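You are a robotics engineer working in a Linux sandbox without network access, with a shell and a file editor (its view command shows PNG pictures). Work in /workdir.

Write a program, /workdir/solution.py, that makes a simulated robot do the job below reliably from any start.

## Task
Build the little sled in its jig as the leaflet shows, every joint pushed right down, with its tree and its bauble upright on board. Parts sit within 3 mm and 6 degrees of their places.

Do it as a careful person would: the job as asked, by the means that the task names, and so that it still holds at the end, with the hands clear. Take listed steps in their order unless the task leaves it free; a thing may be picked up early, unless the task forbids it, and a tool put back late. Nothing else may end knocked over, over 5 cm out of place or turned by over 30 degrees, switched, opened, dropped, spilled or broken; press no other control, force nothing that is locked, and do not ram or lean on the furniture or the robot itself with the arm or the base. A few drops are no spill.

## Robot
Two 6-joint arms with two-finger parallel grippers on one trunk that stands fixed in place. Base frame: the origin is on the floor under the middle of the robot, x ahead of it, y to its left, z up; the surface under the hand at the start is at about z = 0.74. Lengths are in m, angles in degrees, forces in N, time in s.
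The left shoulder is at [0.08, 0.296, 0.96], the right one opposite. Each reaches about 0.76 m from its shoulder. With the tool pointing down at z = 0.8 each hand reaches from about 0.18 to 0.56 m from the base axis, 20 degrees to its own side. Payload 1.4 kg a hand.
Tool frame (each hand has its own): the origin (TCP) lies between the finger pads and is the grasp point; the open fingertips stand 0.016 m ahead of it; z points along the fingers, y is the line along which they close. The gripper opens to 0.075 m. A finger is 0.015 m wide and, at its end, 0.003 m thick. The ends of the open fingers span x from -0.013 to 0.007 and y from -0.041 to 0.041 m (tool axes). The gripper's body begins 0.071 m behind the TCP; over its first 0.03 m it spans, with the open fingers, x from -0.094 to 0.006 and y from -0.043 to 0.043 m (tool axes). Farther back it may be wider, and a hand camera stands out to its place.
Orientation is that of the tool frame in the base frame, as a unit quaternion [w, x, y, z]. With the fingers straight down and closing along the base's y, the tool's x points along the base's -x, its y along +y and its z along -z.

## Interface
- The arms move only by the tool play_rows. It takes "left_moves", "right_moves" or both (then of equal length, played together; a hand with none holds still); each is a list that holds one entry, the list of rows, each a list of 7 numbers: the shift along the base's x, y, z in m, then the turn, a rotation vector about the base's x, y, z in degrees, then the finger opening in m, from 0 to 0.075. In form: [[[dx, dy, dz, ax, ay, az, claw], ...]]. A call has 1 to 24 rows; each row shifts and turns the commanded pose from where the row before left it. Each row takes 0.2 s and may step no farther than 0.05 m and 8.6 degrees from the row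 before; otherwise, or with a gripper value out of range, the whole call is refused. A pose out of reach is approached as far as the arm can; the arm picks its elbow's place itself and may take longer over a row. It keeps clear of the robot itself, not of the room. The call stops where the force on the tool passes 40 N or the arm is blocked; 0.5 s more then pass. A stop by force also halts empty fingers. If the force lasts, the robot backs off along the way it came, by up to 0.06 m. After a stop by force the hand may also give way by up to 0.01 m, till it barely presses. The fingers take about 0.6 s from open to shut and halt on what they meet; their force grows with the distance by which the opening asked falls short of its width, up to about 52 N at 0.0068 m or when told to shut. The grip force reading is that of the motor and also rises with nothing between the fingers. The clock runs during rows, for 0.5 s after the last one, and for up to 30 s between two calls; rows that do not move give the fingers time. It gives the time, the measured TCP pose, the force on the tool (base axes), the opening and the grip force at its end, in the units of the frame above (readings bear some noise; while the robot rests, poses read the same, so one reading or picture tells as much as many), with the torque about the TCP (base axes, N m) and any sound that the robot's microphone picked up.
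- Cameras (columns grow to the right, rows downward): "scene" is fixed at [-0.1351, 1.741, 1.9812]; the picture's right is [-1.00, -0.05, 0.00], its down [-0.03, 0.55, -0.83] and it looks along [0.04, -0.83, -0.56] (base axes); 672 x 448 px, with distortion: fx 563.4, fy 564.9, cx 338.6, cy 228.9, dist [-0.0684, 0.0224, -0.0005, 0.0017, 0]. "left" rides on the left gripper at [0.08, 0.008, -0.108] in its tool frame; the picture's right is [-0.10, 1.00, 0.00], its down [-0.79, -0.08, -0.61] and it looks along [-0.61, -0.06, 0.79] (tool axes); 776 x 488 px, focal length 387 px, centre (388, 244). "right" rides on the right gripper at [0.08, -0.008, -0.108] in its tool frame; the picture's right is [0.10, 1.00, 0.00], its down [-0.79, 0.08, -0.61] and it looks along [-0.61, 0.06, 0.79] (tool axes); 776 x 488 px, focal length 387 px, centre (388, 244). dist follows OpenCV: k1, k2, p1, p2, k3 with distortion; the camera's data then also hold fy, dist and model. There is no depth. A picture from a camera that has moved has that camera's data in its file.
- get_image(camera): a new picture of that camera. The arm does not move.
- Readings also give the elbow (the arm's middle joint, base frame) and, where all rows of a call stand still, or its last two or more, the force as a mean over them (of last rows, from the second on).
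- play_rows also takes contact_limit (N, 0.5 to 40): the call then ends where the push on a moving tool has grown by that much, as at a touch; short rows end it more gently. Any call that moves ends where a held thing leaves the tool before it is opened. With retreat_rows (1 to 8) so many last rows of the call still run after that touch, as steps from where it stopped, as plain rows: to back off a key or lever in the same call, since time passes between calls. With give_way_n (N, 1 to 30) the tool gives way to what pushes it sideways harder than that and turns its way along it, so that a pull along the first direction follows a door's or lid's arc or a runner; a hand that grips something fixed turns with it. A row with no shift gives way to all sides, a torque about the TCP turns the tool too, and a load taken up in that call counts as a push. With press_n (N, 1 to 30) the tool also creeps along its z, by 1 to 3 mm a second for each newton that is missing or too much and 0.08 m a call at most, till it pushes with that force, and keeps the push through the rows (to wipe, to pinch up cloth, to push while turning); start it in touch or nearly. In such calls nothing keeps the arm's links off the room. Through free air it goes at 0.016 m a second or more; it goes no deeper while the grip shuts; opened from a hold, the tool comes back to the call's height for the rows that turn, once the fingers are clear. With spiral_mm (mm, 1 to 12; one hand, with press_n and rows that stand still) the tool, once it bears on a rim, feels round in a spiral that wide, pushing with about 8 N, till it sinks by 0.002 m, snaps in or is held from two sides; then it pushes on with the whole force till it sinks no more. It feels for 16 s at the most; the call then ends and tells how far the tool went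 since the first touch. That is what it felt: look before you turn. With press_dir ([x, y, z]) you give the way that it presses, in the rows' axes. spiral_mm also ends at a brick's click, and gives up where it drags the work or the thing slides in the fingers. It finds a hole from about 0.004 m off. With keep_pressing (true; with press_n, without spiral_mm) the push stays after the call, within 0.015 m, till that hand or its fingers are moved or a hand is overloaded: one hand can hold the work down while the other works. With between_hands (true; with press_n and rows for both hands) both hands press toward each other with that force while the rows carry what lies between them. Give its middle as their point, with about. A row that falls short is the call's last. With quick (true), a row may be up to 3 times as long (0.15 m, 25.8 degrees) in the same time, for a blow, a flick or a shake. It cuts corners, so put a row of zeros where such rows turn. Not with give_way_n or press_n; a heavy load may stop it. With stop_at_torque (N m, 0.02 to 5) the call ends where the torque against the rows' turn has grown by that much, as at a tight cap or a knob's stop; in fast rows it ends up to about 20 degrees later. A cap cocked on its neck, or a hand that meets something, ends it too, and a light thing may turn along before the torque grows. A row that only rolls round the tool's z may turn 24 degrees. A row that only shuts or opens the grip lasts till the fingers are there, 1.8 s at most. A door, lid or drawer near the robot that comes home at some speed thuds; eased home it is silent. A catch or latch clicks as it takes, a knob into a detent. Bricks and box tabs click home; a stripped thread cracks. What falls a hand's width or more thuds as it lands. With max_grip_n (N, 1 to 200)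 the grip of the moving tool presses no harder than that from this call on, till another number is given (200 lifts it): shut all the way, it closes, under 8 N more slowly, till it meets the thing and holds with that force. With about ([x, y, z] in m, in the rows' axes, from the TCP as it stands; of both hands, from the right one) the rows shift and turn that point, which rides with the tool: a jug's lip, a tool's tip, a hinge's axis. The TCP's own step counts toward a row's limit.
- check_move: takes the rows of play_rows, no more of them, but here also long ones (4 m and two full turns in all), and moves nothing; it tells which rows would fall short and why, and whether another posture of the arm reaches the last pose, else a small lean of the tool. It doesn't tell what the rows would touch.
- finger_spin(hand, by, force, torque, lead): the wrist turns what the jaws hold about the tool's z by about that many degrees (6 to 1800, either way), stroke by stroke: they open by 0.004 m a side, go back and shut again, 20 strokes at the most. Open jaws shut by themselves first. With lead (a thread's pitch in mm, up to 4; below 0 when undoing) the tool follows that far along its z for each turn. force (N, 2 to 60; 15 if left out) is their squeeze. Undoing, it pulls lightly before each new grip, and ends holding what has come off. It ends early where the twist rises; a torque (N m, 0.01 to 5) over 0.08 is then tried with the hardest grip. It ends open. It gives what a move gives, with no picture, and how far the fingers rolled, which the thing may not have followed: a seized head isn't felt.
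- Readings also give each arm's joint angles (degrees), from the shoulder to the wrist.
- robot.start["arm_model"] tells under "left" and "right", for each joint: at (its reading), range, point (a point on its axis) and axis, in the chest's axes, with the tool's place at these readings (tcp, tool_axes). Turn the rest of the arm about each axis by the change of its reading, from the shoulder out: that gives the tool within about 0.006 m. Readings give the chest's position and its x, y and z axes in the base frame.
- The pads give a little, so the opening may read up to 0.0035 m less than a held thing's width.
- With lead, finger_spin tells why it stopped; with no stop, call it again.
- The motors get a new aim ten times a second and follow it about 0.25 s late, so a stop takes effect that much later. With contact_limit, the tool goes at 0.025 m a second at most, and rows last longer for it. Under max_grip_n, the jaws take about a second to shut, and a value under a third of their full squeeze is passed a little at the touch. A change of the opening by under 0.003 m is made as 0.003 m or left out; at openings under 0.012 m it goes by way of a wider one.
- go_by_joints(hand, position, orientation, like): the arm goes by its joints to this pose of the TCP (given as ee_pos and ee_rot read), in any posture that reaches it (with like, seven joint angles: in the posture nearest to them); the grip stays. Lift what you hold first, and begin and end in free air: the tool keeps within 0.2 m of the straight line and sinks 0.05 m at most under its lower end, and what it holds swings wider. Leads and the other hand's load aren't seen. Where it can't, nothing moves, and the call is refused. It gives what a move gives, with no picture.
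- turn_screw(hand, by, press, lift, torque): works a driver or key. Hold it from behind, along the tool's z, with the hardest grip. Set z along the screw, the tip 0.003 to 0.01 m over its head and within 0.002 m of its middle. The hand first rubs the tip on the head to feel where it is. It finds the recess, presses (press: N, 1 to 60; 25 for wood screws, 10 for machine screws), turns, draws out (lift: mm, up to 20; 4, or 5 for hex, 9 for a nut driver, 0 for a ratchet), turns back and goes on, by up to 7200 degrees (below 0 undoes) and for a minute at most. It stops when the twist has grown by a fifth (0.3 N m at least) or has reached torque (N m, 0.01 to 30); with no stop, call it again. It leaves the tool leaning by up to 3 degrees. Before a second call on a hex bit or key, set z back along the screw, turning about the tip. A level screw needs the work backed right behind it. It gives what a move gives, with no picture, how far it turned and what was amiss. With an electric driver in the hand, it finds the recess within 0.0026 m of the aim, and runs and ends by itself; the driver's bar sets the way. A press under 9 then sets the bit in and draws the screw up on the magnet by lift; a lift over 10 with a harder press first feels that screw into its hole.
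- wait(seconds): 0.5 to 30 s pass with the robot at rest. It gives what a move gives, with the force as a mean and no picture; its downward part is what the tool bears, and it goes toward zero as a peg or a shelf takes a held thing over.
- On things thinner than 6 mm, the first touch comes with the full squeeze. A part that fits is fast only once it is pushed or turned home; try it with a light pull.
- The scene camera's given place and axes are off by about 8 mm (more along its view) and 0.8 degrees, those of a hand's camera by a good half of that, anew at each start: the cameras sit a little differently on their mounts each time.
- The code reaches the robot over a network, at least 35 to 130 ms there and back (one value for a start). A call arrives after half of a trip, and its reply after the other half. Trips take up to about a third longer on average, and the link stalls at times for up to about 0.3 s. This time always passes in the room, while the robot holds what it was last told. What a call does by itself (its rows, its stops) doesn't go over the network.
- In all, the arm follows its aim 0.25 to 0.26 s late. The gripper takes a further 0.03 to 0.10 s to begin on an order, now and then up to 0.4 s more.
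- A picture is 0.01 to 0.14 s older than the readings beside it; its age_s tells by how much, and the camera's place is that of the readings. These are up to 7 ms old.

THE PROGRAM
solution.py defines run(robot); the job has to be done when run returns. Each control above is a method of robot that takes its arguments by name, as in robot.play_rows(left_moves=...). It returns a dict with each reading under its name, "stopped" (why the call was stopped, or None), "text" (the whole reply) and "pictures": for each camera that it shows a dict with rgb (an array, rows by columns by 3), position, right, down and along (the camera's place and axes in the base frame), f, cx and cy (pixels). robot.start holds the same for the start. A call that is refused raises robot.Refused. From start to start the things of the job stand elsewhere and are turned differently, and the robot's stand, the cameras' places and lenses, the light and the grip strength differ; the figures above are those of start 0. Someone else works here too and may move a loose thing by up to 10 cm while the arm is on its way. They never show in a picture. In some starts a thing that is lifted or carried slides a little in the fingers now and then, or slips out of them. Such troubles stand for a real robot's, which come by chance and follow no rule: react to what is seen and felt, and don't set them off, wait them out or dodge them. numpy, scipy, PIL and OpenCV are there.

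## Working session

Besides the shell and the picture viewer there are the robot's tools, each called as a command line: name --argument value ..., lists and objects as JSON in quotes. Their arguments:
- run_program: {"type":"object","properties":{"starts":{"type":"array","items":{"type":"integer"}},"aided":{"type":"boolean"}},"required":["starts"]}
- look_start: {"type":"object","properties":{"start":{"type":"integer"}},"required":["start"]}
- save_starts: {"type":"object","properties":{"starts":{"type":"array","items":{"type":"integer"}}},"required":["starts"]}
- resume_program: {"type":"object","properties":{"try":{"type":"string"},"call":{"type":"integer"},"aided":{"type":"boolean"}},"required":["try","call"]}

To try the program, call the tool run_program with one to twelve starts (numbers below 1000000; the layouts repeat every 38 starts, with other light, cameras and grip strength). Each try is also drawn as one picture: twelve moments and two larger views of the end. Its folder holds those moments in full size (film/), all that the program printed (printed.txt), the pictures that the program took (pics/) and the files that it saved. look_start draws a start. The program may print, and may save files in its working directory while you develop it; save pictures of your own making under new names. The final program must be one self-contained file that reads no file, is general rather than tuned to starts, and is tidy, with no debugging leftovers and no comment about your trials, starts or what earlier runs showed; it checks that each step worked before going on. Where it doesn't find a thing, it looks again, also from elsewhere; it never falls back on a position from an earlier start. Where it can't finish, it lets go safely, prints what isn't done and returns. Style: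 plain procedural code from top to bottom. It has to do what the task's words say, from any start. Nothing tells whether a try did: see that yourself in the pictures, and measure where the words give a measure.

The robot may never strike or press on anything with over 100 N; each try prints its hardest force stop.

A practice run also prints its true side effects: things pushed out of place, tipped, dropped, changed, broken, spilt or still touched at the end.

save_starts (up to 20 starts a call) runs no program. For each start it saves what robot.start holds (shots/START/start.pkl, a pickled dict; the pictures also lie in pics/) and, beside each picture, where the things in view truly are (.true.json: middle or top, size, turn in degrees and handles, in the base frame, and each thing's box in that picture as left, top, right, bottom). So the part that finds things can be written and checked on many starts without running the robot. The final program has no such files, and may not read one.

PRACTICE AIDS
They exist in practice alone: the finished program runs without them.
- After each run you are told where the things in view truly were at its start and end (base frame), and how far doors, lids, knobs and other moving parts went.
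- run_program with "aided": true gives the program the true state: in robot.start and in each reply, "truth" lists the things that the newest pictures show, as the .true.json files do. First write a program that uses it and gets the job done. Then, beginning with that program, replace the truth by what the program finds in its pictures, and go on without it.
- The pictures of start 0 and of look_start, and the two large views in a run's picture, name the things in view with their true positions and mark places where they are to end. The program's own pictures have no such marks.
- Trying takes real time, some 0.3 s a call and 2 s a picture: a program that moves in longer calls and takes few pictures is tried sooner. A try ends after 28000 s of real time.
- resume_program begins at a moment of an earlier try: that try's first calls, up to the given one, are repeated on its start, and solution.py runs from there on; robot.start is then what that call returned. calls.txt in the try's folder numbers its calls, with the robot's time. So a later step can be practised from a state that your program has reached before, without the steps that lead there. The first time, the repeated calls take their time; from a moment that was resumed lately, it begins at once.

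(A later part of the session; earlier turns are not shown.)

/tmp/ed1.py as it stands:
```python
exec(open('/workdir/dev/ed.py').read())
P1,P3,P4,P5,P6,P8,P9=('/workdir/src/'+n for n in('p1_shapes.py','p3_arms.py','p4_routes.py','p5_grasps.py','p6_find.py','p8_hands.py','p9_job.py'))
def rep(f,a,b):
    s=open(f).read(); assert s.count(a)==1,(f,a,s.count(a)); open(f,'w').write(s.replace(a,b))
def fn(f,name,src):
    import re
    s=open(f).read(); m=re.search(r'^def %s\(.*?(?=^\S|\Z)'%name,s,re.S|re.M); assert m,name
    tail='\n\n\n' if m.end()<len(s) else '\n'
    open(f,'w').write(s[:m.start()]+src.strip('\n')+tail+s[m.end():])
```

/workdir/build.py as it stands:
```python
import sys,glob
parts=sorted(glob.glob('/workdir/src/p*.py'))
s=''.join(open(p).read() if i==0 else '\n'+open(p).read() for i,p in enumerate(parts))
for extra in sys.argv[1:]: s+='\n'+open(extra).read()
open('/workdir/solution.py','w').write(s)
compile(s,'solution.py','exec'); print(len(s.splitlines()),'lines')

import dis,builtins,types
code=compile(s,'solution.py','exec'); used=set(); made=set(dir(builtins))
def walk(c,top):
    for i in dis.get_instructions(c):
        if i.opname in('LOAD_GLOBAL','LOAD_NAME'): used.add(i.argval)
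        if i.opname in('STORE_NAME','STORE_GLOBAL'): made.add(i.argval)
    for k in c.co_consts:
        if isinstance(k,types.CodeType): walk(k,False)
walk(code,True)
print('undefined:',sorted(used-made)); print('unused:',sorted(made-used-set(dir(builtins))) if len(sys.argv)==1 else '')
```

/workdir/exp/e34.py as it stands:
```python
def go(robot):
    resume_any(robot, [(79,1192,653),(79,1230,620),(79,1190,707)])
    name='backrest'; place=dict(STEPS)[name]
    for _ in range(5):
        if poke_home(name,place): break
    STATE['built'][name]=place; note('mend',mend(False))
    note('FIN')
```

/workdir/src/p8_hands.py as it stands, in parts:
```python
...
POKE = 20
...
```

```bash
cd /workdir && cat src/p8*.py
```

```text
# ---------------------------------------------------------------- watching the work

STILL, LOOSE, IN_HAND = spread(0.7, 0.4, 0.3, 0.2), spread(5, 4, 1, 1.5), np.array([2 * MM, 0.4 * MM, 2 * MM, 1, 3, 1])
ON_SLED, IN_SLOT = spread(1.3, 0.8, 0.8), np.array([1.2 * MM, 0.3 * MM, 0.6 * MM, 2.5, 0.5, 0.2])


def reseat(name):
    """A built part is sought from its drawn place, slid along as last seen; a runner may lean in its slot."""
    thing, drawn = THINGS[name], drawn_place(name)
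    aside = 3 * (thing["kind"] != "runner")
    thing["T"] = shifted(drawn, (gap(drawn, thing["T"])[:3] / MM).clip((-6, -aside, 0), (1, aside, 0)) * MM)
    thing["sd"] = ON_SLED if aside else IN_SLOT


def observe(hands, point, doubts={}, stages=NEAR, strained=None, reach=0.13):
    """Takes new pictures and fits the things around a point; those in doubts may be off by so much.
    A strained arm bends unseen by its motors, so its pose is taken from the pictures and nothing is learnt."""
    views = [look(hand) for hand in hands]
    for view in views:
        view["prior"] = view["prior"] + np.diag(spread(1.5, 0.4) ** 2) * (view["hand"] == strained)
    names = [name for name, thing in THINGS.items() if name != "leaflet" and
             (name in doubts or distance_to(thing["shape"], place_of(name), point[None], reach + 0.05)[0] < reach)]
    for name in names:
        THINGS[name]["sd"] = doubts.get(name, FIXED if name == "jig" else STILL)
        if name in STATE["built"] and name not in doubts:
            reseat(name)
    result = fit(views, names, stages) if names else {}
    count = sum(n for name, (_, n) in result.items() if not THINGS[name]["hand"])
    if sum(share * n for name, (share, n) in result.items() if not THINGS[name]["hand"]) > 0.55 * count > 15:
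        for view in views:
            if view["hand"] == strained:
                ARMS[strained]["T"] = view["T"]
            else:
                learn(view)
    STATE["latest"] = views
    return {name: share * count / (count + 3) for name, (share, count) in result.items()}


def set_fingers(hand, claw):
    """Opens or shuts empty fingers, after rising off whatever stands between or beside them."""
    T = ARMS[hand]["T"]
    sweep = np.concatenate([gripper_balls(width) for width in np.linspace(ARMS[hand]["width"], claw, 6)])
    if clearance(moved_balls(T, sweep)) < 8 * MM:
        glide(hand, lifted(hand, T, way_out(T), 0.035))
    play(hand, [], claw=claw, rest=1)


def watch(hand, point, poses):
    """Puts the other hand where it sees a point across this hand's line of sight, out of the way of its poses."""
    other = other_than(hand)
    busy = np.concatenate([arm_balls(hand, posture_for(hand, T)) for T in poses])
    busy[:, 3] += 0.015 + 0.035 * (ARMS[hand]["holds"] is None or THINGS[ARMS[hand]["holds"]]["kind"] in STRADDLING)
    natural = heading(point - apply(STATE["base"], SHOULDERS[other]))
    bearing = natural + 0.6 * ((heading(poses[0][:, 1]) - natural + 90) % 180 - 90)
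    camera = ARMS[other]["T"] @ ARMS[other]["camera"]
    seen = apply(inv(camera), point)
    if 0.2 < seen[2] < 0.42 and abs(seen[0]) < 0.45 * seen[2] and -0.5 < seen[1] / seen[2] < -0.12 \
            and abs(heading(point - camera[:3, 3]) - bearing) < 22 and ball_gap(arm_balls(other), busy) > ARM_GAP:
        return HANDS
    for T in islice(viewpoints(other, point, bearing, 33, busy), 3):
        if travel(other, T, False):
            return HANDS
    if ball_gap(arm_balls(other), busy) < ARM_GAP:
        travel(other, parking_pose(other), False)
    return (hand,)


def look_down(point, sides):
    """Views of the table around a point, from above and from so many degrees to the side."""
    views = []
    for side in sides:
        for hand in sorted(HANDS, key=lambda h: norm(apply(STATE["base"], SHOULDERS[h]) - point)):
            other, bearing = other_than(hand), heading(point - apply(STATE["base"], SHOULDERS[hand])) + side
            parked = arm_balls(other, posture_for(other, parking_pose(other)))
            set_fingers(hand, CLAW_ROOM)
            if any(travel(hand, T) for T in islice(viewpoints(hand, point, bearing, 70 - abs(side) / 2, parked), 2)):
                observe([hand], point, {}, WIDE, reach=0.25)
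                views.append(study(STATE["latest"][0]))
                break
    return views


def search(name, kind, point):
    """Looks for a part around a point, then all over the table; in the end a fair guess has to do.
    Returns whether it was found."""
    THINGS.pop(name, None)
    tour = [apply(STATE["base"], (x, y, TABLE)) for y, x in product((0.35, 0.05, -0.25, -0.52), (0.33, 0.58))]
    views, guess = [], best_of()
    for points, sides, reach in (([point], (-25, 30), 0.16), ([point], (-55,), 0.16), (tour, (0,), 2)):
        views += [view for there in points for view in look_down(there, sides)]
        spots = table_spots(views + STATE["views"], 0.005, 0.2 if reach < 1 else 0.08)
        spots = spots[norm(spots - point * (1, 1, 0)) < reach]
        for look_for in (guess_on_table, guess_askew)[:1 + (len(sides) == 1)]:
            guess = best_of(guess, look_for(name, kind, views, spots)) if views and guess[0] < 1 else guess
        if guess[0] > 1:
            break
    return enter(name, kind, guess, FAIR)


# ---------------------------------------------------------------- taking and setting down

SQUEEZE = {"tree": 32, "bauble": 12}
MATCH = {"runner": 0.6, "bearer": 0.58, "wide slat": 0.75, "narrow slat": 0.72, "backrest": 0.68, "tow bar": 0.52,
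         "tree": 0.38, "bauble": 0.3}


def lifted(hand, T, way, height):
    """T moved along a way by so much, or by as much as the arm can reach."""
    poses = np.array([shifted(T, way * h) for h in np.linspace(height, 0, 12)])
    return poses[np.argmax(rough_joints(hand, poses)[1] > 2)]


def holding(hand):
    """Whether something is between the fingers. Fingers that don't squeeze get time to shut."""
    arm = ARMS[hand]
    if arm["width"] > 0.5 * arm["pinch"] and arm["squeeze"] < 2:
        take_readings(STATE["robot"].wait(seconds=1))
    return arm["width"] > 0.5 * arm["pinch"]


def take_hold(hand, name):
    """Enters that the fingers have shut on a thing, which centres it between them."""
    arm, thing, pinch = ARMS[hand], THINGS[name], ARMS[hand]["grasp"]
    miss = twist_of(inv(arm["T"]) @ thing["T"] @ pinch)
    thing.update(hand=hand, in_hand=twist(miss * (1, 0, 1, 0, 1, 0)) @ inv(pinch))
    arm["holds"] = name


def let_go(hand):
    """Takes the load off the arm, opens the fingers and draws them out. The bauble stays lightly pressed
    into its seat till it is free."""
    arm = ARMS[hand]
    if arm["holds"] != "bauble":
        relax(hand)
    if arm["holds"]:
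        THINGS[arm["holds"]].update(T=place_of(arm["holds"]), hand=None)
    arm["holds"] = None
    play(hand, [], claw=arm["width"] + CLAW_ROOM, rest=4, max_grip_n=200)
    rise(hand, way_out(arm["T"]))


def grasp(name, move, match):
    """Shuts the fingers on a thing as planned, if its edges match so well there. Returns what went wrong, or None."""
    hand, thing = move["hand"], THINGS[name]
    arm, thing["T"] = ARMS[hand], move["from"]
    arm.update(grasp=move["grasp"], pinch=move["width"])
    pinch = move["lean"] @ move["grasp"]
    set_fingers(hand, move["width"] + CLAW_ROOM + 2 * abs(move["lean"][0, 2]) * bounds_of(thing["shape"])[1][2])
    scoop = max(-clearance(moved_balls(thing["T"] @ pinch, gripper_balls(arm["claw"])), ()), 0)
    grip = lambda out: lifted(hand, shifted(thing["T"] @ pinch, UP * scoop), way_out(thing["T"] @ pinch), out)
    if not travel(hand, grip(HOVER)):
        return "no way"
    for doubt, stages, outs in ((LOOSE, WIDE, [0.02]), (LOOSE / 2, WIDE[1:], [0.02, 0.009, 0]), (LOOSE / 3, NEAR, [0])):
        share = observe([hand], thing["T"][:3, 3], {name: doubt}, stages)[name]
        note("pick", name, "%.2f" % share, mm(gap(move["from"], thing["T"])), mm(gap(grip(0), arm["T"])))
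        if doubt is LOOSE and (share < match or not alike(thing["kind"], thing["T"], move["from"], 0.012)):
            return "moved"
        if any(settle(hand, grip(out), (1.8 if out else 1.1) * MM) for out in outs):
            break
    if miss_of(hand, grip(0)) > 4 * MM:
        let_go(hand)
        return "blocked"
    if scoop:
        bear(hand, arm["T"], arm["T"][:3, 3], [-2.5 * UP])
        play(hand, [], claw=0, rest=7, max_grip_n=7)
    play(hand, [], claw=0, rest=7, max_grip_n=SQUEEZE.get(thing["kind"], 200))
    note("width", arm["width"], arm["squeeze"], mm(gap(grip(0), arm["T"])))
    if not -max(6 * MM, 0.3 * move["width"]) < arm["width"] - move["width"] < 3 * MM:
        let_go(hand)
        return "missed"
    thing["T"] = thing["T"] @ move["lean"]
    take_hold(hand, name)
    return None


def rise(hand, way):
    """Draws the hand out along a way, or else as its reach allows."""
    start = ARMS[hand]["T"]
    nudge(hand, lifted(hand, start, way, 0.007))
    glide(hand, lifted(hand, start, way, HOVER), stride=0.012)
    if ARMS[hand]["T"][2, 3] - start[2, 3] < 0.015:
        play(hand, [joint_frames(hand, raised(hand, start, HOVER))[-1]], stride=0.012)


def lift(hand):
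    """Raises what the hand holds straight up. Returns what went wrong, if anything."""
    rise(hand, UP)
    return None if holding(hand) else "dropped"


def find_roll(name):
    """Finds by its square ends how far the held bar has rolled between the fingers."""
    thing, unrolled = THINGS[name], THINGS[name]["in_hand"]
    thing["sd"], views = IN_HAND * (1, 3, 1, 15, 1, 1), [dict(view) for view in STATE["latest"]]
    for _ in range(4):
        fit(views, [name], FINE)
    thing["in_hand"] = unrolled @ pose(R=turn(y=twist_of(inv(unrolled) @ thing["in_hand"])[4]))


def find_lean(upright):
    """Finds by its outline and its yarn whether the held tree has tipped onto one finger.
    Returns how well its edges match, and its pose in the hand."""
    thing, views, found = THINGS["tree"], STATE["latest"], []
    own = [{**study(view), "free": np.ones_like(view["free"])} for view in views if view["hand"] == thing["hand"]]
    for lean, likely in ((0, 1), (-8, 0.8), (8, 0.8)):
        thing.update(in_hand=pose(R=turn(x=lean)) @ upright, sd=IN_HAND * (1, 1, 1, 3, 1, 1))
        share = fit([dict(view) for view in views], ["tree"], WIDE)["tree"][0]
        yarn = colour_score(thing["shape"], (own[0]["T"] @ thing["in_hand"])[None], own, 200)[0]
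        found.append((likely * share * (yarn + 0.02), share, thing["in_hand"]))
    thing["sd"] = IN_HAND
    return best_of(*found)[1:]


def measure_in_hand(hands, name, point):
    """Finds how the held part sits in the fingers, even if it has slid. Returns whether it was made out."""
    thing, enough = THINGS[name], MATCH[THINGS[name]["kind"]]
    guess = thing["in_hand"]
    best = observe(hands, point, {name: IN_HAND}, WIDE)[name], thing["in_hand"]
    if name == "tree":
        best = find_lean(guess)
        note("lean", "%.2f" % best[0], mm(twist_of(best[1] @ inv(guess))))
        guess = pose(R=turn(x=twist_of(best[1] @ inv(guess))[3])) @ guess
    angles = (0,) if name == "bauble" else (0, -12, 12, -26, 26)
    for angle, x, z in product(angles, (0, -8, 8), (0, 8)) if best[0] < enough else ():
        thing["in_hand"] = at(x, 0, z) @ pose(R=turn(y=angle)) @ guess
        share, count = fit([dict(view) for view in STATE["latest"]], [name], WIDE)[name]
        best = best_of(best, (share * count / (count + 3) - 0.1 * (name == "tree"), thing["in_hand"]))
    thing["in_hand"] = best[1]
    if name == "bauble":
        find_cap(STATE["latest"], 6)
        pitch = twist_of(thing["in_hand"] @ inv(guess))[4]  # along the line of sight, a small turn is only noise
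        thing["in_hand"][:3, :3] = turn(y=-np.clip(pitch, -2.2, 1)) @ thing["in_hand"][:3, :3]
    if name == "tow bar":
        find_roll(name)
    note("held", name, "%.2f" % best[0], mm(twist_of(thing["in_hand"] @ inv(guess))))
    return best[0] > enough - 0.1


def touch_down(hand, grip, lowest):
    """Lowers the grip toward its goal in small steps, till something holds it up or it is at the lowest height."""
    heights = [np.inf] * 3
    for _ in range(20):
        heights.append(ARMS[hand]["T"][2, 3] - grip[2, 3])
        if heights[-1] < lowest + MM or heights[-4] - heights[-1] < 1.5 * MM \
                or nudge(hand, shifted(grip, UP * max(heights[-1] - 2.5 * MM, lowest))):
            break
    note("down", mm(gap(grip, ARMS[hand]["T"])), len(heights) - 4)


def bear(hand, grip, point, loads, rock=np.zeros(3)):
    """Bears on a point with one load (N) after the other, while the grip stays as high over its goal as
    it is and rocks once about that point (by a rotation vector)."""
    offset, aims = UP * (ARMS[hand]["T"][2, 3] - grip[2, 3]), []
    for load, (x, y) in zip(loads, arc(0, 0, 1, 45, 360, len(loads) - 1) + [(0, 0)]):
        T = pose(point + offset, turn(*(rock * y + UP * 0.7 * norm(rock) * x))) @ pose(-point) @ grip
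        aims.append(loaded_aim(hand, T, load, point + offset))
    return play(hand, aims, rest=1, stride=0.022)


# How a part goes in: the point that stands for its joints, the height (mm) at which they may first touch and
# that under which they have found their way, the force with which it feels for that, how it is rocked
# meanwhile, the most force that takes it home and what share of that may go sideways.
FITS = {"runner": (X * 30, 8, 5.5, 4, 0.6 * Y, 7, 0.1), "bearer": (UP * 10, 20, 18.5, 3, 1.0 * X, 26, 0.85),
        "backrest": (UP * 10, 20, 18.5, 3, 1.0 * X, 26, 0.45), "wide slat": (UP * 0, 10, 8.3, 3, 1.0 * Y, 26, 0.5),
        "narrow slat": (UP * 0, 10, 8.3, 3, 1.0 * Y, 22, 0.4), "tow bar": (UP * 0, 15, 11, 2, 1.2 * X, 18, 0.4),
        "tree": (UP * 0, 10, 8.8, 4, 1.5 * Y, 20, 0.2)}
HOME, NOTCHED, STRADDLING, RAKE = 0.7, 8.6, ("bearer", "backrest"), {"tow bar": 0.65}


def joint_of(kind, T):
    return apply(T, FITS[kind][0] * MM)


def joint_offset(hands, name, place, tag=(), pushing=None):
    """Measures how far (mm) the joints of a part that is held, or else only pushed, stand from their place."""
    thing = THINGS[name]
    doubt, stages = (spread(1.5, 2.5), WIDE[1:]) if pushing else (IN_HAND / 3, NEAR)
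    result = observe(hands, joint_of(thing["kind"], place), {name: doubt}, stages, pushing or thing["hand"])
    joint = (joint_of(thing["kind"], place_of(name)) - joint_of(thing["kind"], place)) / MM
    note("  ", *tag, joint, mm(gap(place, place_of(name)))[3:], *[mm(gap(drawn_place(n), THINGS[n]["T"]))[[0, 2, 3] if THINGS[n]["kind"] == "runner" else [0, 1, 2]] for n in STATE["built"]][-3:], "%.2f" % result[name], "ADRIFT" * ARMS[pushing or thing["hand"]]["adrift"])
    return joint


def feel_in(hand, hands, name, goal):
    """Stirs and rocks the held part under a light push till it drops into its joints. Returns whether it did."""
    thing = THINGS[name]
    found, feel, rock = FITS[thing["kind"]][2:5]
    side, force, last = np.zeros(2), 1.5, None
    for tries in range(14):
        joint = joint_offset(hands, name, goal, ("feel", np.r_[side, force]))
        if joint[2] < found or not holding(hand):
            break
        if tries:
            side = (side - (0.06 + 0.03 * force) * (2 * joint[:2] - last[:2])).clip(-1 - 0.25 * force, 1 + 0.25 * force)
            force = min(1.1 * force + 1, feel)
        stir, last = min(0.25 + 0.15 * tries, 1.5), joint
        loads = [np.r_[side + stir * np.array([y, x]), -force] for x, y in arc(0, 0, 1, 45, 360, 8) + [(0, 0)]]
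        if bear(hand, goal @ inv(thing["in_hand"]), joint_of(thing["kind"], goal), loads, rock):
            break
    return joint[2] < found


def nestle(hand, grip, centre):
    """Stirs the held bauble into the middle of its hole; let go off the middle, it would roll in and lean."""
    stirs = np.array(arc(0, 0, 1, 0, 720, 17)) * np.linspace(2.2, 0.8, 17)[:, None]
    bear(hand, grip, centre, [-2 * UP, *[np.r_[side, -3] for side in stirs], -3 * UP, -2 * UP, -1.2 * UP])


def still_to_go(kind, place, y, height):
    """For a part that is y (mm) off its place: whether it can still slide across the runners, how far it stands
    beside where it should, and how far its joints have yet to go. While it can slide it is to follow the runners'
    lean; after that, what they lean is what its joints lack."""
    if kind in STRADDLING and height > NOTCHED:
        return True, y - (apply(drift_of(kind, place), place[:3, 3]) - place[:3, 3])[1] / MM, height + abs(y)
    return False, y, height + abs(y) * (kind in STRADDLING)


def drive_home(hand, hands, name, place, ahead, short):
    """Pushes the held part down its joints till it is so much (mm) short of home, and so much ahead of its
    place while that is still free. A snug joint makes the sled lean and then binds, so a side force rights the
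    sled as the push grows. The push on the tow bar is raked, or the sled would tip; the tree is pecked straight
    down, or it would tip in the fingers. Returns whether it got there."""
    thing, force, along, across, stalls, last, finished = THINGS[name], 2.0, 0, 0, 0, np.inf, short > 0
    kind, shove, loads = thing["kind"], 1, [np.zeros(3)]
    (most, sideways), point = FITS[kind][5:], joint_of(kind, place)
    for _ in range(40):
        x, y, height = joint_offset(hands, name, place, ("drive", loads[-1], len(loads)))
        sliding, y, left = still_to_go(kind, place, y - 0.03 * loads[-1][1], height)
        stalls, last = (0 if last - left > 0.9 else stalls + 1), left
        home = height < short + HOME and (short > 0 or kind == "tree" or abs(y) < (0.9 if kind in STRADDLING else 1.3))
        if home and finished or force == most and stalls > 4 or not holding(hand):
            break
        if home:
            force, across, finished = min(1.3 * force + 3, most), across * force / min(1.3 * force + 3, most), True
        elif stalls and force < most:
            force, stalls = min(1.14 * force + 1.2, most), 1
        wish = (-ahead - x) / max(height - 10, 4) if height > 9 else 0.05 - 0.1 * x
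        along = RAKE[kind] * min(force / 5, 1) if kind in RAKE else 0.35 * along + 0.65 * np.clip(wish, -0.3, 0.4)
        if sliding:
            across = np.clip(-y / max(height - 11, 3), -0.7, 0.7) * (1 if abs(y) > 1.1 else 0.4)
        else:
            limit = min(max(sideways, 0.7 * (kind in STRADDLING and height < 2)), 20 / force)
            across = np.clip(across - (0.1 if across * y < -0.3 or abs(y) < 1.5 else 0.2) * y, -limit, limit)
        loads = [force * np.array([along, across, -1])]
        if short and stalls and height < 13.2 and x < -0.8:  # a slanted plate's lower edge falls short of the notches
            relax(hand)
            settle(hand, shifted(place @ inv(thing["in_hand"]), (MM, 0, (height + 1) * MM)))
        elif sliding and stalls and height < 10.8:
            shove = -np.sign(y) if abs(y) > 1.6 else -shove
            push = min(0.7 * force, 6 if short else 12)
            loads = [np.array([0, shove * push, -0.5 * force])] * 2 + [loads[0] * (1, 0.3, 1)]
        if kind == "tree":
            loads = [np.r_[np.clip([-0.5 * x, -0.5 * y], -1, 1), -push] for push in [force] * 4 + [2]]
        if bear(hand, place @ inv(thing["in_hand"]), point, loads):
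            break
    return (height - short if short else left) < 2.5 * HOME


POKE = 20


def slanted(place, angle):
    """The backrest's place, tipped about its joints."""
    return place @ at(z=10) @ pose(R=turn(y=angle)) @ at(z=-10)


def find_backrest(hands, place):
    """Measures the backrest on the runners, where it may also have jumped home or tipped."""
    name, thing = "backrest", THINGS["backrest"]
    best = observe(hands, joint_of(name, place), {name: spread(1.5, 2)}, WIDE[1:])[name], thing["T"]
    for height, angle in ((0, 0), (8, 0), (9, -20), (9, -40)) if best[0] < MATCH[name] + 0.1 else ():
        thing["T"] = shifted(slanted(place, angle), UP * height * MM)
        share, count = fit([dict(view) for view in STATE["latest"]], [name], WIDE)[name]
        best = best_of(best, (share * count / (count + 3), thing["T"]))
    thing["T"] = best[1]
    note("found", "%.2f" % best[0], mm(gap(place, best[1])))


def poke_home(name, place):
    """Rights the backrest and presses it home with a fingertip on its arch, where a leaning hand gets though it can't
    pinch. The other finger hangs just over the deck, so a hand that slips can't fall far. Returns whether it got home."""
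    thing, others, claw, most = THINGS[name], [n for n in THINGS if n != name], 0.045, POKE
    thing["T"] = nearest_twin("backrest", thing["T"], place)
    aside = np.clip(5 * gap(place, thing["T"])[3], -20, 20)
    spot = np.array([0, aside, 49.6 + 30.4 * np.sqrt(1 - (aside / 55) ** 2)]) * MM
    leans, sides, swings = choices = np.array(list(product(range(40, 66, 5), (-1, 1), (-15, 0, 15)))).T
    hands_at = np.array([pose(R=turn(y=-lean) @ DOWNWARD @ turn(z=90 * side) @ turn(y=swing))
                         @ at(0, -side * claw / MM / 2, -16) for lean, side, swing in choices.T])
    ends = [pose(apply(T, spot)) @ hands_at for T in (thing["T"], place)]
    room = np.min([clearance(moved_balls(grips, gripper_balls(claw)), others) for grips in ends], 0)
    costs = np.array([sum(posture_costs(hand, grips) for grips in ends) for hand in HANDS])
    costs += abs(swings) / 10 + (65 - leans) / 10 + 99 * (room < 5 * MM)
    h, k = np.unravel_index(costs.argmin(), costs.shape)
    hand, over = HANDS[h], lambda height: pose(apply(thing["T"], spot) + UP * height) @ hands_at[k]
    set_fingers(hand, claw)
    note(name, "poke", hand, choices[:, k], float(costs.min()), float(aside))
    if costs.min() > 50 or not travel(hand, over(0.02) @ at(z=-20)):
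        return False
    hands, arm = watch(hand, joint_of("backrest", place), [over(0), over(HOVER)]), ARMS[hand]
    for height in (8, 2, 2):
        find_backrest(hands, place)
        settle(hand, over(height * MM + 2.5 * wander(hand, over(0))))
    touch_down(hand, over(0), -2 * MM)
    side, force, stalls, last, finished = np.zeros(2), 4, 0, np.inf, False
    bear(hand, over(0), apply(thing["T"], spot), [-force * thing["T"][:3, 2]])
    for _ in range(45):
        _, y, height = joint_offset(hands, name, place, ("poke", np.r_[side, force]), hand)
        top, touch = apply(thing["T"], spot), (arm["T"] @ inv(hands_at[k]))[:3, 3]
        note("      touch", (touch - top) / MM)
        miss = np.array([(apply(place, spot) - top)[0] / MM, -y])
        stalls, last = (0 if last - height > 0.8 else stalls + 1), height
        home = height < HOME and abs(miss[0]) < 3 and abs(y) < 1
        if home and finished or force == most and stalls > 4 or norm((touch - top) * (1, 0.5, 1)) > 7 * MM:
            break
        if home:
            force, finished = min(1.3 * force + 3, most), True
        elif stalls > (0 if abs(miss[0]) < 4 or force < 7 else 4) and force < most:
            force, stalls = min(1.14 * force + 1.2, most), 1
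        limit = force * np.array([np.clip(0.1 * abs(miss[0]), 0.3, 0.5), 0.25])
        side = (0.8 * side + (0.06 + 0.012 * force) * miss.clip(-7, 7) * (1, 2)).clip(-limit, limit)
        point = np.r_[(touch + top)[:2] / 2 + miss.clip(-3, 3) * MM, touch[2]]
        load = np.r_[side, 0] - force * np.array([thing["T"][0, 2], aside / 100, 1])
        stirs = arc(0, 0, 0.07 * force, 90, 450, 5, 0.2 * force) * (force > 11 and stalls > 0 and not home)
        if bear(hand, pose(point) @ hands_at[k], point, [load + (*stir, 0) for stir in stirs + [(0, 0)]]):
            break
    keep("poke %d end" % STATE["robot"].n)
    relax(hand)
    rise(hand, unit(UP - 0.3 * X))
    find_backrest(hands, place)
    return home


def seat(hand, hands, name, place):
    """Drives the held part home and lets go. A backrest that has to be held aslant goes in till it is hooked into
    the runners' notches, and is then pressed home from above; unhooked it would fall. Returns whether it was let go."""
    kind = THINGS[name]["kind"]
    aslant = kind == "backrest" and place[2, 2] < 0.999
    home = drive_home(hand, hands, name, place, 1.4 * (kind == "bearer" and len(STATE["built"]) == 2), 8.5 * aslant)
    keep(name + " in")
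    if aslant and not home:
        return False
    leave(hand, hands, name)
    for _ in range(5 * (kind == "backrest" and (aslant or not home))):
        if poke_home(name, dict(STEPS)[kind]):
            break
    return True


def leave(hand, hands, name):
    seen = place_of(name)
    let_go(hand)
    THINGS[name]["T"] = seen
    observe(hands, apply(seen, middle_of(THINGS[name]["kind"])), {name: spread(2, 3)}, WIDE[1:])


def has_room(hand, T):
    """Whether the arm reaches T, and the fingers fit in there."""
    balls = moved_balls(T, gripper_balls(ARMS[hand]["width"]))
    return rough_joints(hand, T)[1] > -1 and clearance(balls) > -2 * MM


def roomiest(hand, goal):
    """A pose of the held bauble at its goal that leaves the hand room: spun and, if need be, tipped for now."""
    in_hand, tips = THINGS["bauble"]["in_hand"], np.arange(-21, 22, 3)
    poses = np.concatenate([twins("bauble", goal) @ pose(R=turn(*in_hand[1, :3] * tip)) for tip in tips])
    room = finger_room(poses @ inv(in_hand), ARMS[hand]["width"], THINGS).clip(None, 5 * MM) / MM
    return poses[np.argmin(posture_costs(hand, poses @ inv(in_hand)) + np.repeat(abs(tips), len(SPINS)) / 3 - room)]


def put(name, move, goal_now):
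    """Carries the held thing over its place, measures it there and sets it in. Returns what went wrong, if anything."""
    hand, thing = move["hand"], THINGS[name]
    jointed = move["final"] and thing["kind"] in FITS
    entry, found = np.array(FITS[thing["kind"]][1:3] if jointed else (2, -np.inf)) * MM
    grip = lambda height: lifted(hand, goal_now() @ inv(thing["in_hand"]), UP, height)
    if not travel(hand, grip(entry + 0.025)):
        return "no way"
    point = apply(goal_now(), middle_of(thing["kind"]))
    hands = watch(hand, point, [grip(0), grip(HOVER)])
    if not holding(hand):
        return "dropped"
    if not (measure_in_hand(hands, name, point) and has_room(hand, grip(0))) and move["final"]:
        return "badly held"
    entry += MM + 2 * wander(hand, grip(0))
    for i in range(4):
        settle(hand, grip(entry), floor=grip(0)[2, 3] + found)
        share = observe(hands, point, {name: IN_HAND / (2 + i)})[name]
        miss = gap(shifted(goal_now(), UP * entry), place_of(name))
        note("over", name, "%.2f" % share, "miss", mm(miss))
        if not holding(hand):
            return "dropped"
        dipped_in = entry + miss[2] < found
        if norm(miss[:2]) < (2.5 if dipped_in else 0.7 + 0.2 * i) * MM * (1 if move["final"] else 4):
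            break
    keep(name + " over")
    touch_down(hand, grip(0), (FITS[thing["kind"]][2] - 1.5 if jointed else 0 if name == "bauble" else -2) * MM)
    if name == "bauble":
        nestle(hand, grip(0), point)
    if not jointed:
        leave(hand, hands, name)
    elif not (feel_in(hand, hands, name, goal_now()) and seat(hand, hands, name, move["to"])):
        relax(hand)
        return lift(hand) or "not in"
    return None


def set_aside(hand, name, origin):
    """Lays the held part on a free stretch of the table, or else back where it came from."""
    thing = THINGS[name]
    poses = [T for rest, cost in resting_places(name) if cost < 3 for T in twins(thing["kind"], rest)]
    poses = np.array(poses).reshape(-1, 4, 4)
    grips = poses @ inv(thing["in_hand"])
    worth = np.minimum(rough_joints(hand, grips)[1], 12) / 12 - grips[:, 2, 2] + 3 * poses[:, 2, 2] * (name == "bauble")
    roomy = (poses[k] for k in np.argsort(-worth)[:60] if has_room(hand, grips[k]))
    for T in [*islice(roomy, 3), origin]:
        if holding(hand) and not put(name, {"hand": hand, "final": False}, lambda: T):
            break
```

```bash
cd /workdir && python3 - <<'E'
exec(open('/tmp/ed1.py').read())
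rep(P8,"POKE = 20\n\n\n","")
rep(P8,"0.045, POKE","0.045, 19")
rep(P8,'''    """Rights the backrest and presses it home with a fingertip on its arch, where a leaning hand gets though it can't
    pinch. The other finger hangs just over the deck, so a hand that slips can't fall far. Returns whether it got home."""''','''    """Rights the backrest and presses it home with a fingertip on its arch, where a leaning hand gets though it
    can't pinch. The other finger hangs just over the deck, so a hand that slips can't fall far.
    Returns whether it got home."""''')
E
cp -r src src_v20; python3 build.py dev/aid.py exp/e34.py && cat src/p9*.py
```

```text
2592 lines
undefined: []
unused: 

# ---------------------------------------------------------------- the job

STEPS = [("runner", at(0, -GAUGE, 8)), ("runner", at(0, GAUGE, 8)),
         ("bearer", at(POST, 0, 38)), ("bearer", at(-POST, 0, 38)),
         ("wide slat", at(0, 0, 60)), ("narrow slat", at(0, -PEG, 60)), ("narrow slat", at(0, PEG, 60)),
         ("backrest", at(BACK_POST, 0, 38)), ("tow bar", at(FORK, 0, 64)), ("tree", at(TREE_HOLE, 0, 56)),
         ("bauble", at(BAUBLE_HOLE, 0, 86))]
CARRIED_BY = {"bearer": ("runner", Y * GAUGE), "backrest": ("runner", Y * GAUGE), "tow bar": ("runner", Y * GAUGE),
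              "wide slat": ("bearer", X * POST), "narrow slat": ("bearer", X * POST),
              "tree": ("wide slat", X * 10), "bauble": ("wide slat", X * 10)}


def drift_of(kind, place):
    """How the joints for a part stand off their drawn places, as a level move of the world."""
    if kind not in CARRIED_BY:
        return at(-2.5)
    carrier, half = CARRIED_BY[kind]
    joints, moved = place[:3, 3] + UP * 0.01 + np.array([half, -half]) * MM, []
    for joint in joints:
        name = min((n for n in STATE["built"] if THINGS[n]["kind"] == carrier),
                   key=lambda n: norm(STATE["built"][n][:3, 3] - joint))
        drawn = nearest_twin(carrier, STATE["built"][name], THINGS[name]["T"])
        moved.append(apply(THINGS[name]["T"] @ inv(drawn), joint))
    R = turn(z=np.clip(heading(moved[0] - moved[1]) - heading(half), -0.7, 0.7))
    first_bearer = kind == "bearer" and len(STATE["built"]) == 2
    return pose((np.mean(moved, 0) - R @ joints.mean(0)) * (1, 1, 0) - X * 2.3 * MM * first_bearer, R)


def drawn_place(name):
    return nearest_twin(THINGS[name]["kind"], STATE["built"][name], THINGS[name]["T"])


def shun(kind, move, dislike):
    """Adds a cost to the grasps that are like one that failed."""
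    grasps, failed = grasps_of(kind)[0], twins(kind, at()) @ move["grasp"]
    like = ((grasps[:, :3, 2] @ failed[:, :3, 2].T > 0.97) & (grasps[:, :3, 1] @ failed[:, :3, 1].T > 0.9)
            & (cdist(grasps[:, :3, 3], failed[:, :3, 3]) < 0.015)).any(1)
    dislike.reshape(2, -1)[HANDS.index(move["hand"])] += 5 * like


def goals_for(kind, place):
    """The poses, with their costs, in which a part may be brought to its place: the backrest also aslant,
    with its joints over their place."""
    slants = (-5, -10, -15, -20) if kind == "backrest" else ()
    return [(place, 0)] + [(slanted(place, angle), 3.5 - 0.35 * angle) for angle in slants]


def make_way(name):
    """Moves a loose part that keeps the fingers from this one. Returns whether there was one to move."""
    loose = [n for n in THINGS if THINGS[n]["kind"] in PARTS and n != name and n not in STATE["built"]]
    loose.sort(key=lambda n: norm(THINGS[n]["T"][:3, 3] - THINGS[name]["T"][:3, 3]))
    return any(grasp_cost(name, n) < grasp_cost(name) - 1 and move_aside(n) for n in loose[:3])


def move_aside(name):
    return bring(name, THINGS[name]["kind"], dict(STEPS)[THINGS[name]["kind"]], aside=True)


def bring(name, kind, place, aside=False):
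    """Brings a part into its place, or only aside, whatever happens to it on the way. Returns whether it got there."""
    dislike, match, in_doubt = np.zeros(2 * len(grasps_of(kind)[0])), MATCH[kind], not aside
    if name not in THINGS:
        search(name, kind, place[:3, 3])
    for _ in range(9):
        astray = name in THINGS and norm(THINGS[name]["T"][:3, 3] - place[:3, 3]) > 5 * MM
        if kind == "bauble" and astray and search(name, kind, THINGS[name]["T"][:3, 3]):
            note("cap", mm(twist_of(THINGS[name]["T"])))
            if THINGS[name]["T"][2, 2] > np.cos(np.radians(5)) and THINGS[name]["T"][2, 3] < 0.05:
                THINGS[name]["T"] = pose(THINGS[name]["T"][:3, 3])
        move = name in THINGS and plan_move(name, goals_for(kind, place), dislike, False if aside else None)
        note(name, "plan", move and (move["hand"], move["final"], "%.1f" % move["cost"], "%.0f" % (move["width"] / MM)), move and mm(twist_of(move["to"] @ move["grasp"] @ pose(R=DOWNWARD))))
        if not move and name in THINGS and in_doubt:
            in_doubt = False
            search(name, kind, apply(THINGS[name]["T"], middle_of(kind)))
            continue
        if not move and name in THINGS and not aside and make_way(name):
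            continue
        if not move:
            return False
        hand, goal_now = move["hand"], lambda: (drift_of(kind, place) if move["final"] else at()) @ move["to"]
        trouble = grasp(name, move, match) or lift(hand) or put(name, move, goal_now)
        if trouble == "not in" or trouble == "badly held" and kind == "bauble":
            note("TROUBLE", trouble)
            move["to"] = roomiest(hand, move["to"]) if kind == "bauble" else move["to"]
            trouble = put(name, move, goal_now)
        if not trouble and (aside or move["final"]):
            STATE["built"].update({} if aside else {name: place})
            return True
        if trouble: note("TROUBLE", trouble)
        if trouble and ARMS[hand]["holds"] and holding(hand):
            shun(kind, move, dislike)
            set_aside(hand, name, move["from"])
        if ARMS[hand]["holds"] and holding(hand):
            return False
        if ARMS[hand]["holds"] or trouble in ("moved", "missed"):
            last = place_of(name) if ARMS[hand]["holds"] else move["from"]
            ARMS[hand]["holds"] = None
            if search(name, kind, apply(last, middle_of(kind))):
                match -= 0.1 * alike(kind, THINGS[name]["T"], move["from"], 3 * MM)
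            note("SEARCH", name in THINGS and mm(gap(last, THINGS[name]["T"])))
        if trouble in ("no way", "blocked", "missed"):
            shun(kind, move, dislike)
    return False


def inspect():
    """Measures the sled. Returns the built parts that are not seen in their places, and those that don't sit right."""
    shares, gone, amiss = observe(HANDS, UP * 0.05, {}, WIDE[1:]), [], []
    if "bauble" in STATE["built"]:
        find_cap(STATE["latest"], 30)
        shares["bauble"] = colour_score(SHAPES["bauble"], THINGS["bauble"]["T"][None], STATE["latest"], 100)[0]
    for name in STATE["built"]:
        kind, T, drawn = THINGS[name]["kind"], THINGS[name]["T"], drawn_place(name)
        offset, half = gap(drawn, T), CARRIED_BY.get(kind, (None, X * 80))[1]
        height = offset[2] / MM + abs(turn(*offset[3:]) @ half)[2] * (kind != "bauble")
        astray = norm(apply(T, middle_of(kind)) - apply(drawn, middle_of(kind))) / MM * (kind != "bauble")
        slant = np.degrees(np.arccos(min(T[:3, 2] @ drawn[:3, 2], 1))) * (kind != "tow bar")
        if kind == "bearer" and "wide slat" in STATE["built"]:
            continue
        if shares[name] < MATCH[kind] - 0.15:
            gone.append(name)
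        elif height > (1.4 if kind == "tow bar" else 2.1) or astray > 2.4 or slant > (3.7 if kind == "bauble" else 4.5):
            amiss.append(name)
    note("sled", *["%s%s(%s|%.1f)" % (n[0], n[-1], " ".join("%.1f" % x for x in mm(gap(drawn_place(n), THINGS[n]["T"]))), shares[n]) for n in STATE["built"]])
    note_truth()
    if gone or amiss: note("FAULT", gone, amiss)
    return gone, amiss


def look_over_sled():
    """Puts the hands where they see the sled from either side."""
    for hand, side in zip(HANDS, (-35, 35)):
        other, middle = other_than(hand), UP * 0.05
        busy = arm_balls(other, posture_for(other, parking_pose(other)) if hand == HANDS[0] else None)
        bearing = heading(middle - apply(STATE["base"], SHOULDERS[hand])) + side / 2
        set_fingers(hand, CLAW_ROOM)
        any(travel(hand, T, hand == HANDS[0]) for T in islice(viewpoints(hand, middle, bearing, 42, busy), 3))


def press_again(name):
    """Takes hold of a built part where it is and drives it home."""
    place = STATE["built"].pop(name)
    move = not (name == "backrest" and poke_home(name, place)) and plan_move(name, [(place, 0)], 0, True)
    note(name, "again", move and (move["hand"], "%.1f" % move["cost"]))
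    if move and not grasp(name, move, 0):
        grip = ARMS[move["hand"]]["T"]
        seat(move["hand"], watch(move["hand"], place[:3, 3], [grip, shifted(grip, UP * HOVER)]), name, move["to"])
    STATE["built"][name] = place


def came_off(name):
    """Looks for a built part that is not seen in its place. Returns whether it lies somewhere else."""
    drawn, thing, place = drawn_place(name), THINGS.pop(name), STATE["built"].pop(name)
    kind, views = thing["kind"], [study(view) for view in STATE["latest"]]
    if not enter(name, kind, guess_among(name, kind, views, drawn[None], 4 * MM, 1, spread(3, 3, 4, 5), spread(3, 3))):
        search(name, kind, place[:3, 3])
    away = not alike(kind, THINGS.setdefault(name, thing)["T"], drawn, 0.015)
    STATE["built"].update({} if away else {name: place})
    return away


def mend(closely):
    """Checks the sled and puts right what is wrong with it. Returns the parts that stay wrong."""
    if not closely and not any(inspect()):
        return []
    for tries_left in range(2 + 2 * closely, -1, -1):
        look_over_sled()
        gone, amiss = inspect()
        keep("sled %d %d" % (len(STATE["built"]), tries_left))
        if not gone + amiss or not tries_left:
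            return gone + amiss
        kinds = {THINGS[name]["kind"]: name for name in STATE["built"]}
        carriers = [CARRIED_BY[kind][0] for kind in kinds if kind in CARRIED_BY]
        name = (gone + amiss)[0]
        kind, place = THINGS[name]["kind"], STATE["built"][name]
        if name in gone and kind not in carriers and came_off(name) or kind == "bauble":
            STATE["built"].pop(name, None)
            if not bring(name, kind, place):
                return [name]
        elif kind in carriers and kind != "wide slat":
            press_again(kinds.get("wide slat", kinds["bearer"]))
        else:
            press_again(name)


def hemmed_in():
    """The parts that the growing sled would put out of reach."""
    in_order = [name for kind in PARTS for name in names_of(kind)]
    steps = [(name, place) for name, (_, place) in zip(in_order, STEPS) if name in THINGS]
    before, names = {name: (THINGS[name]["T"], grasp_cost(name)) for name, _ in steps}, []
    for name, place in steps:
        names += [name] * bool(grasp_cost(name) > before[name][1] + MOVE_COST)
        THINGS[name]["T"] = place
    for name, (T, _) in before.items():
        THINGS[name]["T"] = T
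    return names


def perched():
    """Whether the bauble lies neither on the table nor in its rack, so that it may roll off."""
    centre = THINGS["bauble"]["T"][:3, 3] if "bauble" in THINGS else np.zeros(3)
    return centre[2] > (BALL + 5) * MM and (norm(seats_of("bauble")[:, :3, 3] - centre) > 8 * MM).all()


def build():
    """Goes through the leaflet's steps as far as it can. Returns the fitted parts that don't sit right."""
    for name in dict.fromkeys(["bauble"] * int(perched()) + hemmed_in()) if not STATE["built"] else ():
        move_aside(name)
    wrong = []
    for number, (kind, place) in enumerate(STEPS):
        if number < len(STATE["built"]): continue
        left = [name for name in names_of(kind) if name not in STATE["built"]]
        left.sort(key=lambda name: norm(THINGS[name]["T"][:3, 3] - place[:3, 3]) if name in THINGS else np.inf)
        if not bring(left[0], kind, place):
            break
        keep(left[0] + " end")
        wrong = mend(number == len(STEPS) - 1)
        if len(STATE["built"]) <= number:
            break
    return [name for name in wrong if name in STATE["built"]]


def clear_hands():
    for hand in HANDS:
        if ARMS[hand]["holds"]:
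            glide(hand, shifted(ARMS[hand]["T"], -UP * 0.25), contact_limit=8)
            let_go(hand)
    for hand in HANDS:
        travel(hand, parking_pose(hand))


def run(robot):
    set_up(robot)
    try:
        undone = [f"{name} does not sit right" for name in build()] if survey() else ["the jig was not found"]
    except robot.Refused as refusal:
        undone = [f"a move was refused ({refusal})"]
    undone += [f"{name} is not fitted" for kind in PARTS for name in names_of(kind) if name not in STATE["built"]]
    clear_hands()
    print("Not done: " + "; ".join(undone) if undone else "The sled is built.")
```

resume_program --try "079_start1230" --call 620

```text
start 1230: the program ran to its end; ended at 762 s after 141 calls; force stops 0; side effects: none; picture: runs/083_start1230/film.png
truly, at the start (base frame, m): sled runner middle [0.555, 0.232, 0.778], turned -87.0 degrees; sled runner middle [0.557, 0.187, 0.778], turned -87.0 degrees; cross bearer middle [0.365, 0.303, 0.756], turned 104.0 degrees; cross bearer middle [0.39, 0.111, 0.756], turned -158.0 degrees; backrest middle [0.626, 0.318, 0.784], turned -87.0 degrees; narrow slat middle [0.425, -0.08, 0.756], turned -86.0 degrees; narrow slat middle [0.434, -0.2, 0.756], turned -86.0 degrees; wide slat middle [0.429, -0.14, 0.756], turned -86.0 degrees; tow bar middle [0.691, -0.187, 0.748], turned 94.0 degrees; small bauble middle [0.623, 0.002, 0.786], turned 16.0 degrees; mini yarn tree middle [0.517, -0.267, 0.777], turned -15.0 degrees; green mailer left front ear middle [0.405, -0.463, 0.741], turned to -0.0 degrees (shut 90.0, open 0.0); clear dome middle [0.487, 0.58, 0.777], turned -90.0 degrees; green mailer front wall middle [0.403, -0.58, 0.741], turned to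 -0.0 degrees (shut 90.0, open 0.0); green mailer left outer wall middle [0.475, -0.445, 0.741], turned to -0.0 degrees (shut 90.0, open 0.0); green mailer left wall top middle [0.475, -0.41, 0.741], turned to -0.0 degrees (shut 90.0, open 0.0)
truly, at the end (base frame, m): sled runner middle [0.557, 0.12, 0.782], turned -90.0 degrees; sled runner middle [0.557, 0.041, 0.782], turned -90.0 degrees; cross bearer middle [0.517, 0.081, 0.794], turned 90.0 degrees; cross bearer middle [0.622, 0.08, 0.794], turned -90.0 degrees; backrest middle [0.658, 0.079, 0.82], turned -90.0 degrees; narrow slat middle [0.57, 0.038, 0.803], turned -90.0 degrees; narrow slat middle [0.57, 0.122, 0.804], turned -90.0 degrees; wide slat middle [0.57, 0.08, 0.803], turned -90.0 degrees; tow bar middle [0.691, -0.187, 0.748], turned 94.0 degrees; small bauble middle [0.607, -0.03, 0.788], turned 28.0 degrees; mini yarn tree middle [0.517, -0.267, 0.777], turned -15.0 degrees; slotted rack middle [0.563, 0.273, 0.745], turned -87.0 degrees; slat rest middle [0.429, -0.14, 0.746], turned -86.0 degrees; ornament rack middle [0.617, -0.075, 0.748], turned -101.0 degrees; leaflet middle [0.84, 0.129, 0.873], turned -101.0 degrees; green mailer left inner wall middle [0.475, -0.376, 0.741], turned to -0.0 degrees (shut 90.0, open 0.0)
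truly, parts that move: green mailer left front ear turns from 90 (shut) to 0 (open) degrees: -0 at the start, -0 to -0 on the way, -0 at the end; green mailer front wall turns from 90 (shut) to 0 (open) degrees: -0 at the start, -0 to -0 on the way, -0 at the end; green mailer left outer wall turns from 90 (shut) to 0 (open) degrees: -0 at the start, -0 to -0 on the way, -0 at the end; green mailer left wall top turns from 90 (shut) to 0 (open) degrees: -0 at the start, -0 to -0 on the way, -0 at the end; green mailer left inner wall turns from 90 (shut) to 0 (open) degrees: -0 at the start, -0 to -0 on the way, -0 at the end; green mailer left back ear turns from 90 (shut) to 0 (open) degrees: 0 at the start, 0 to 0 on the way, 0 at the end
resumed (79, 1230) 620 miss 0.0008
```

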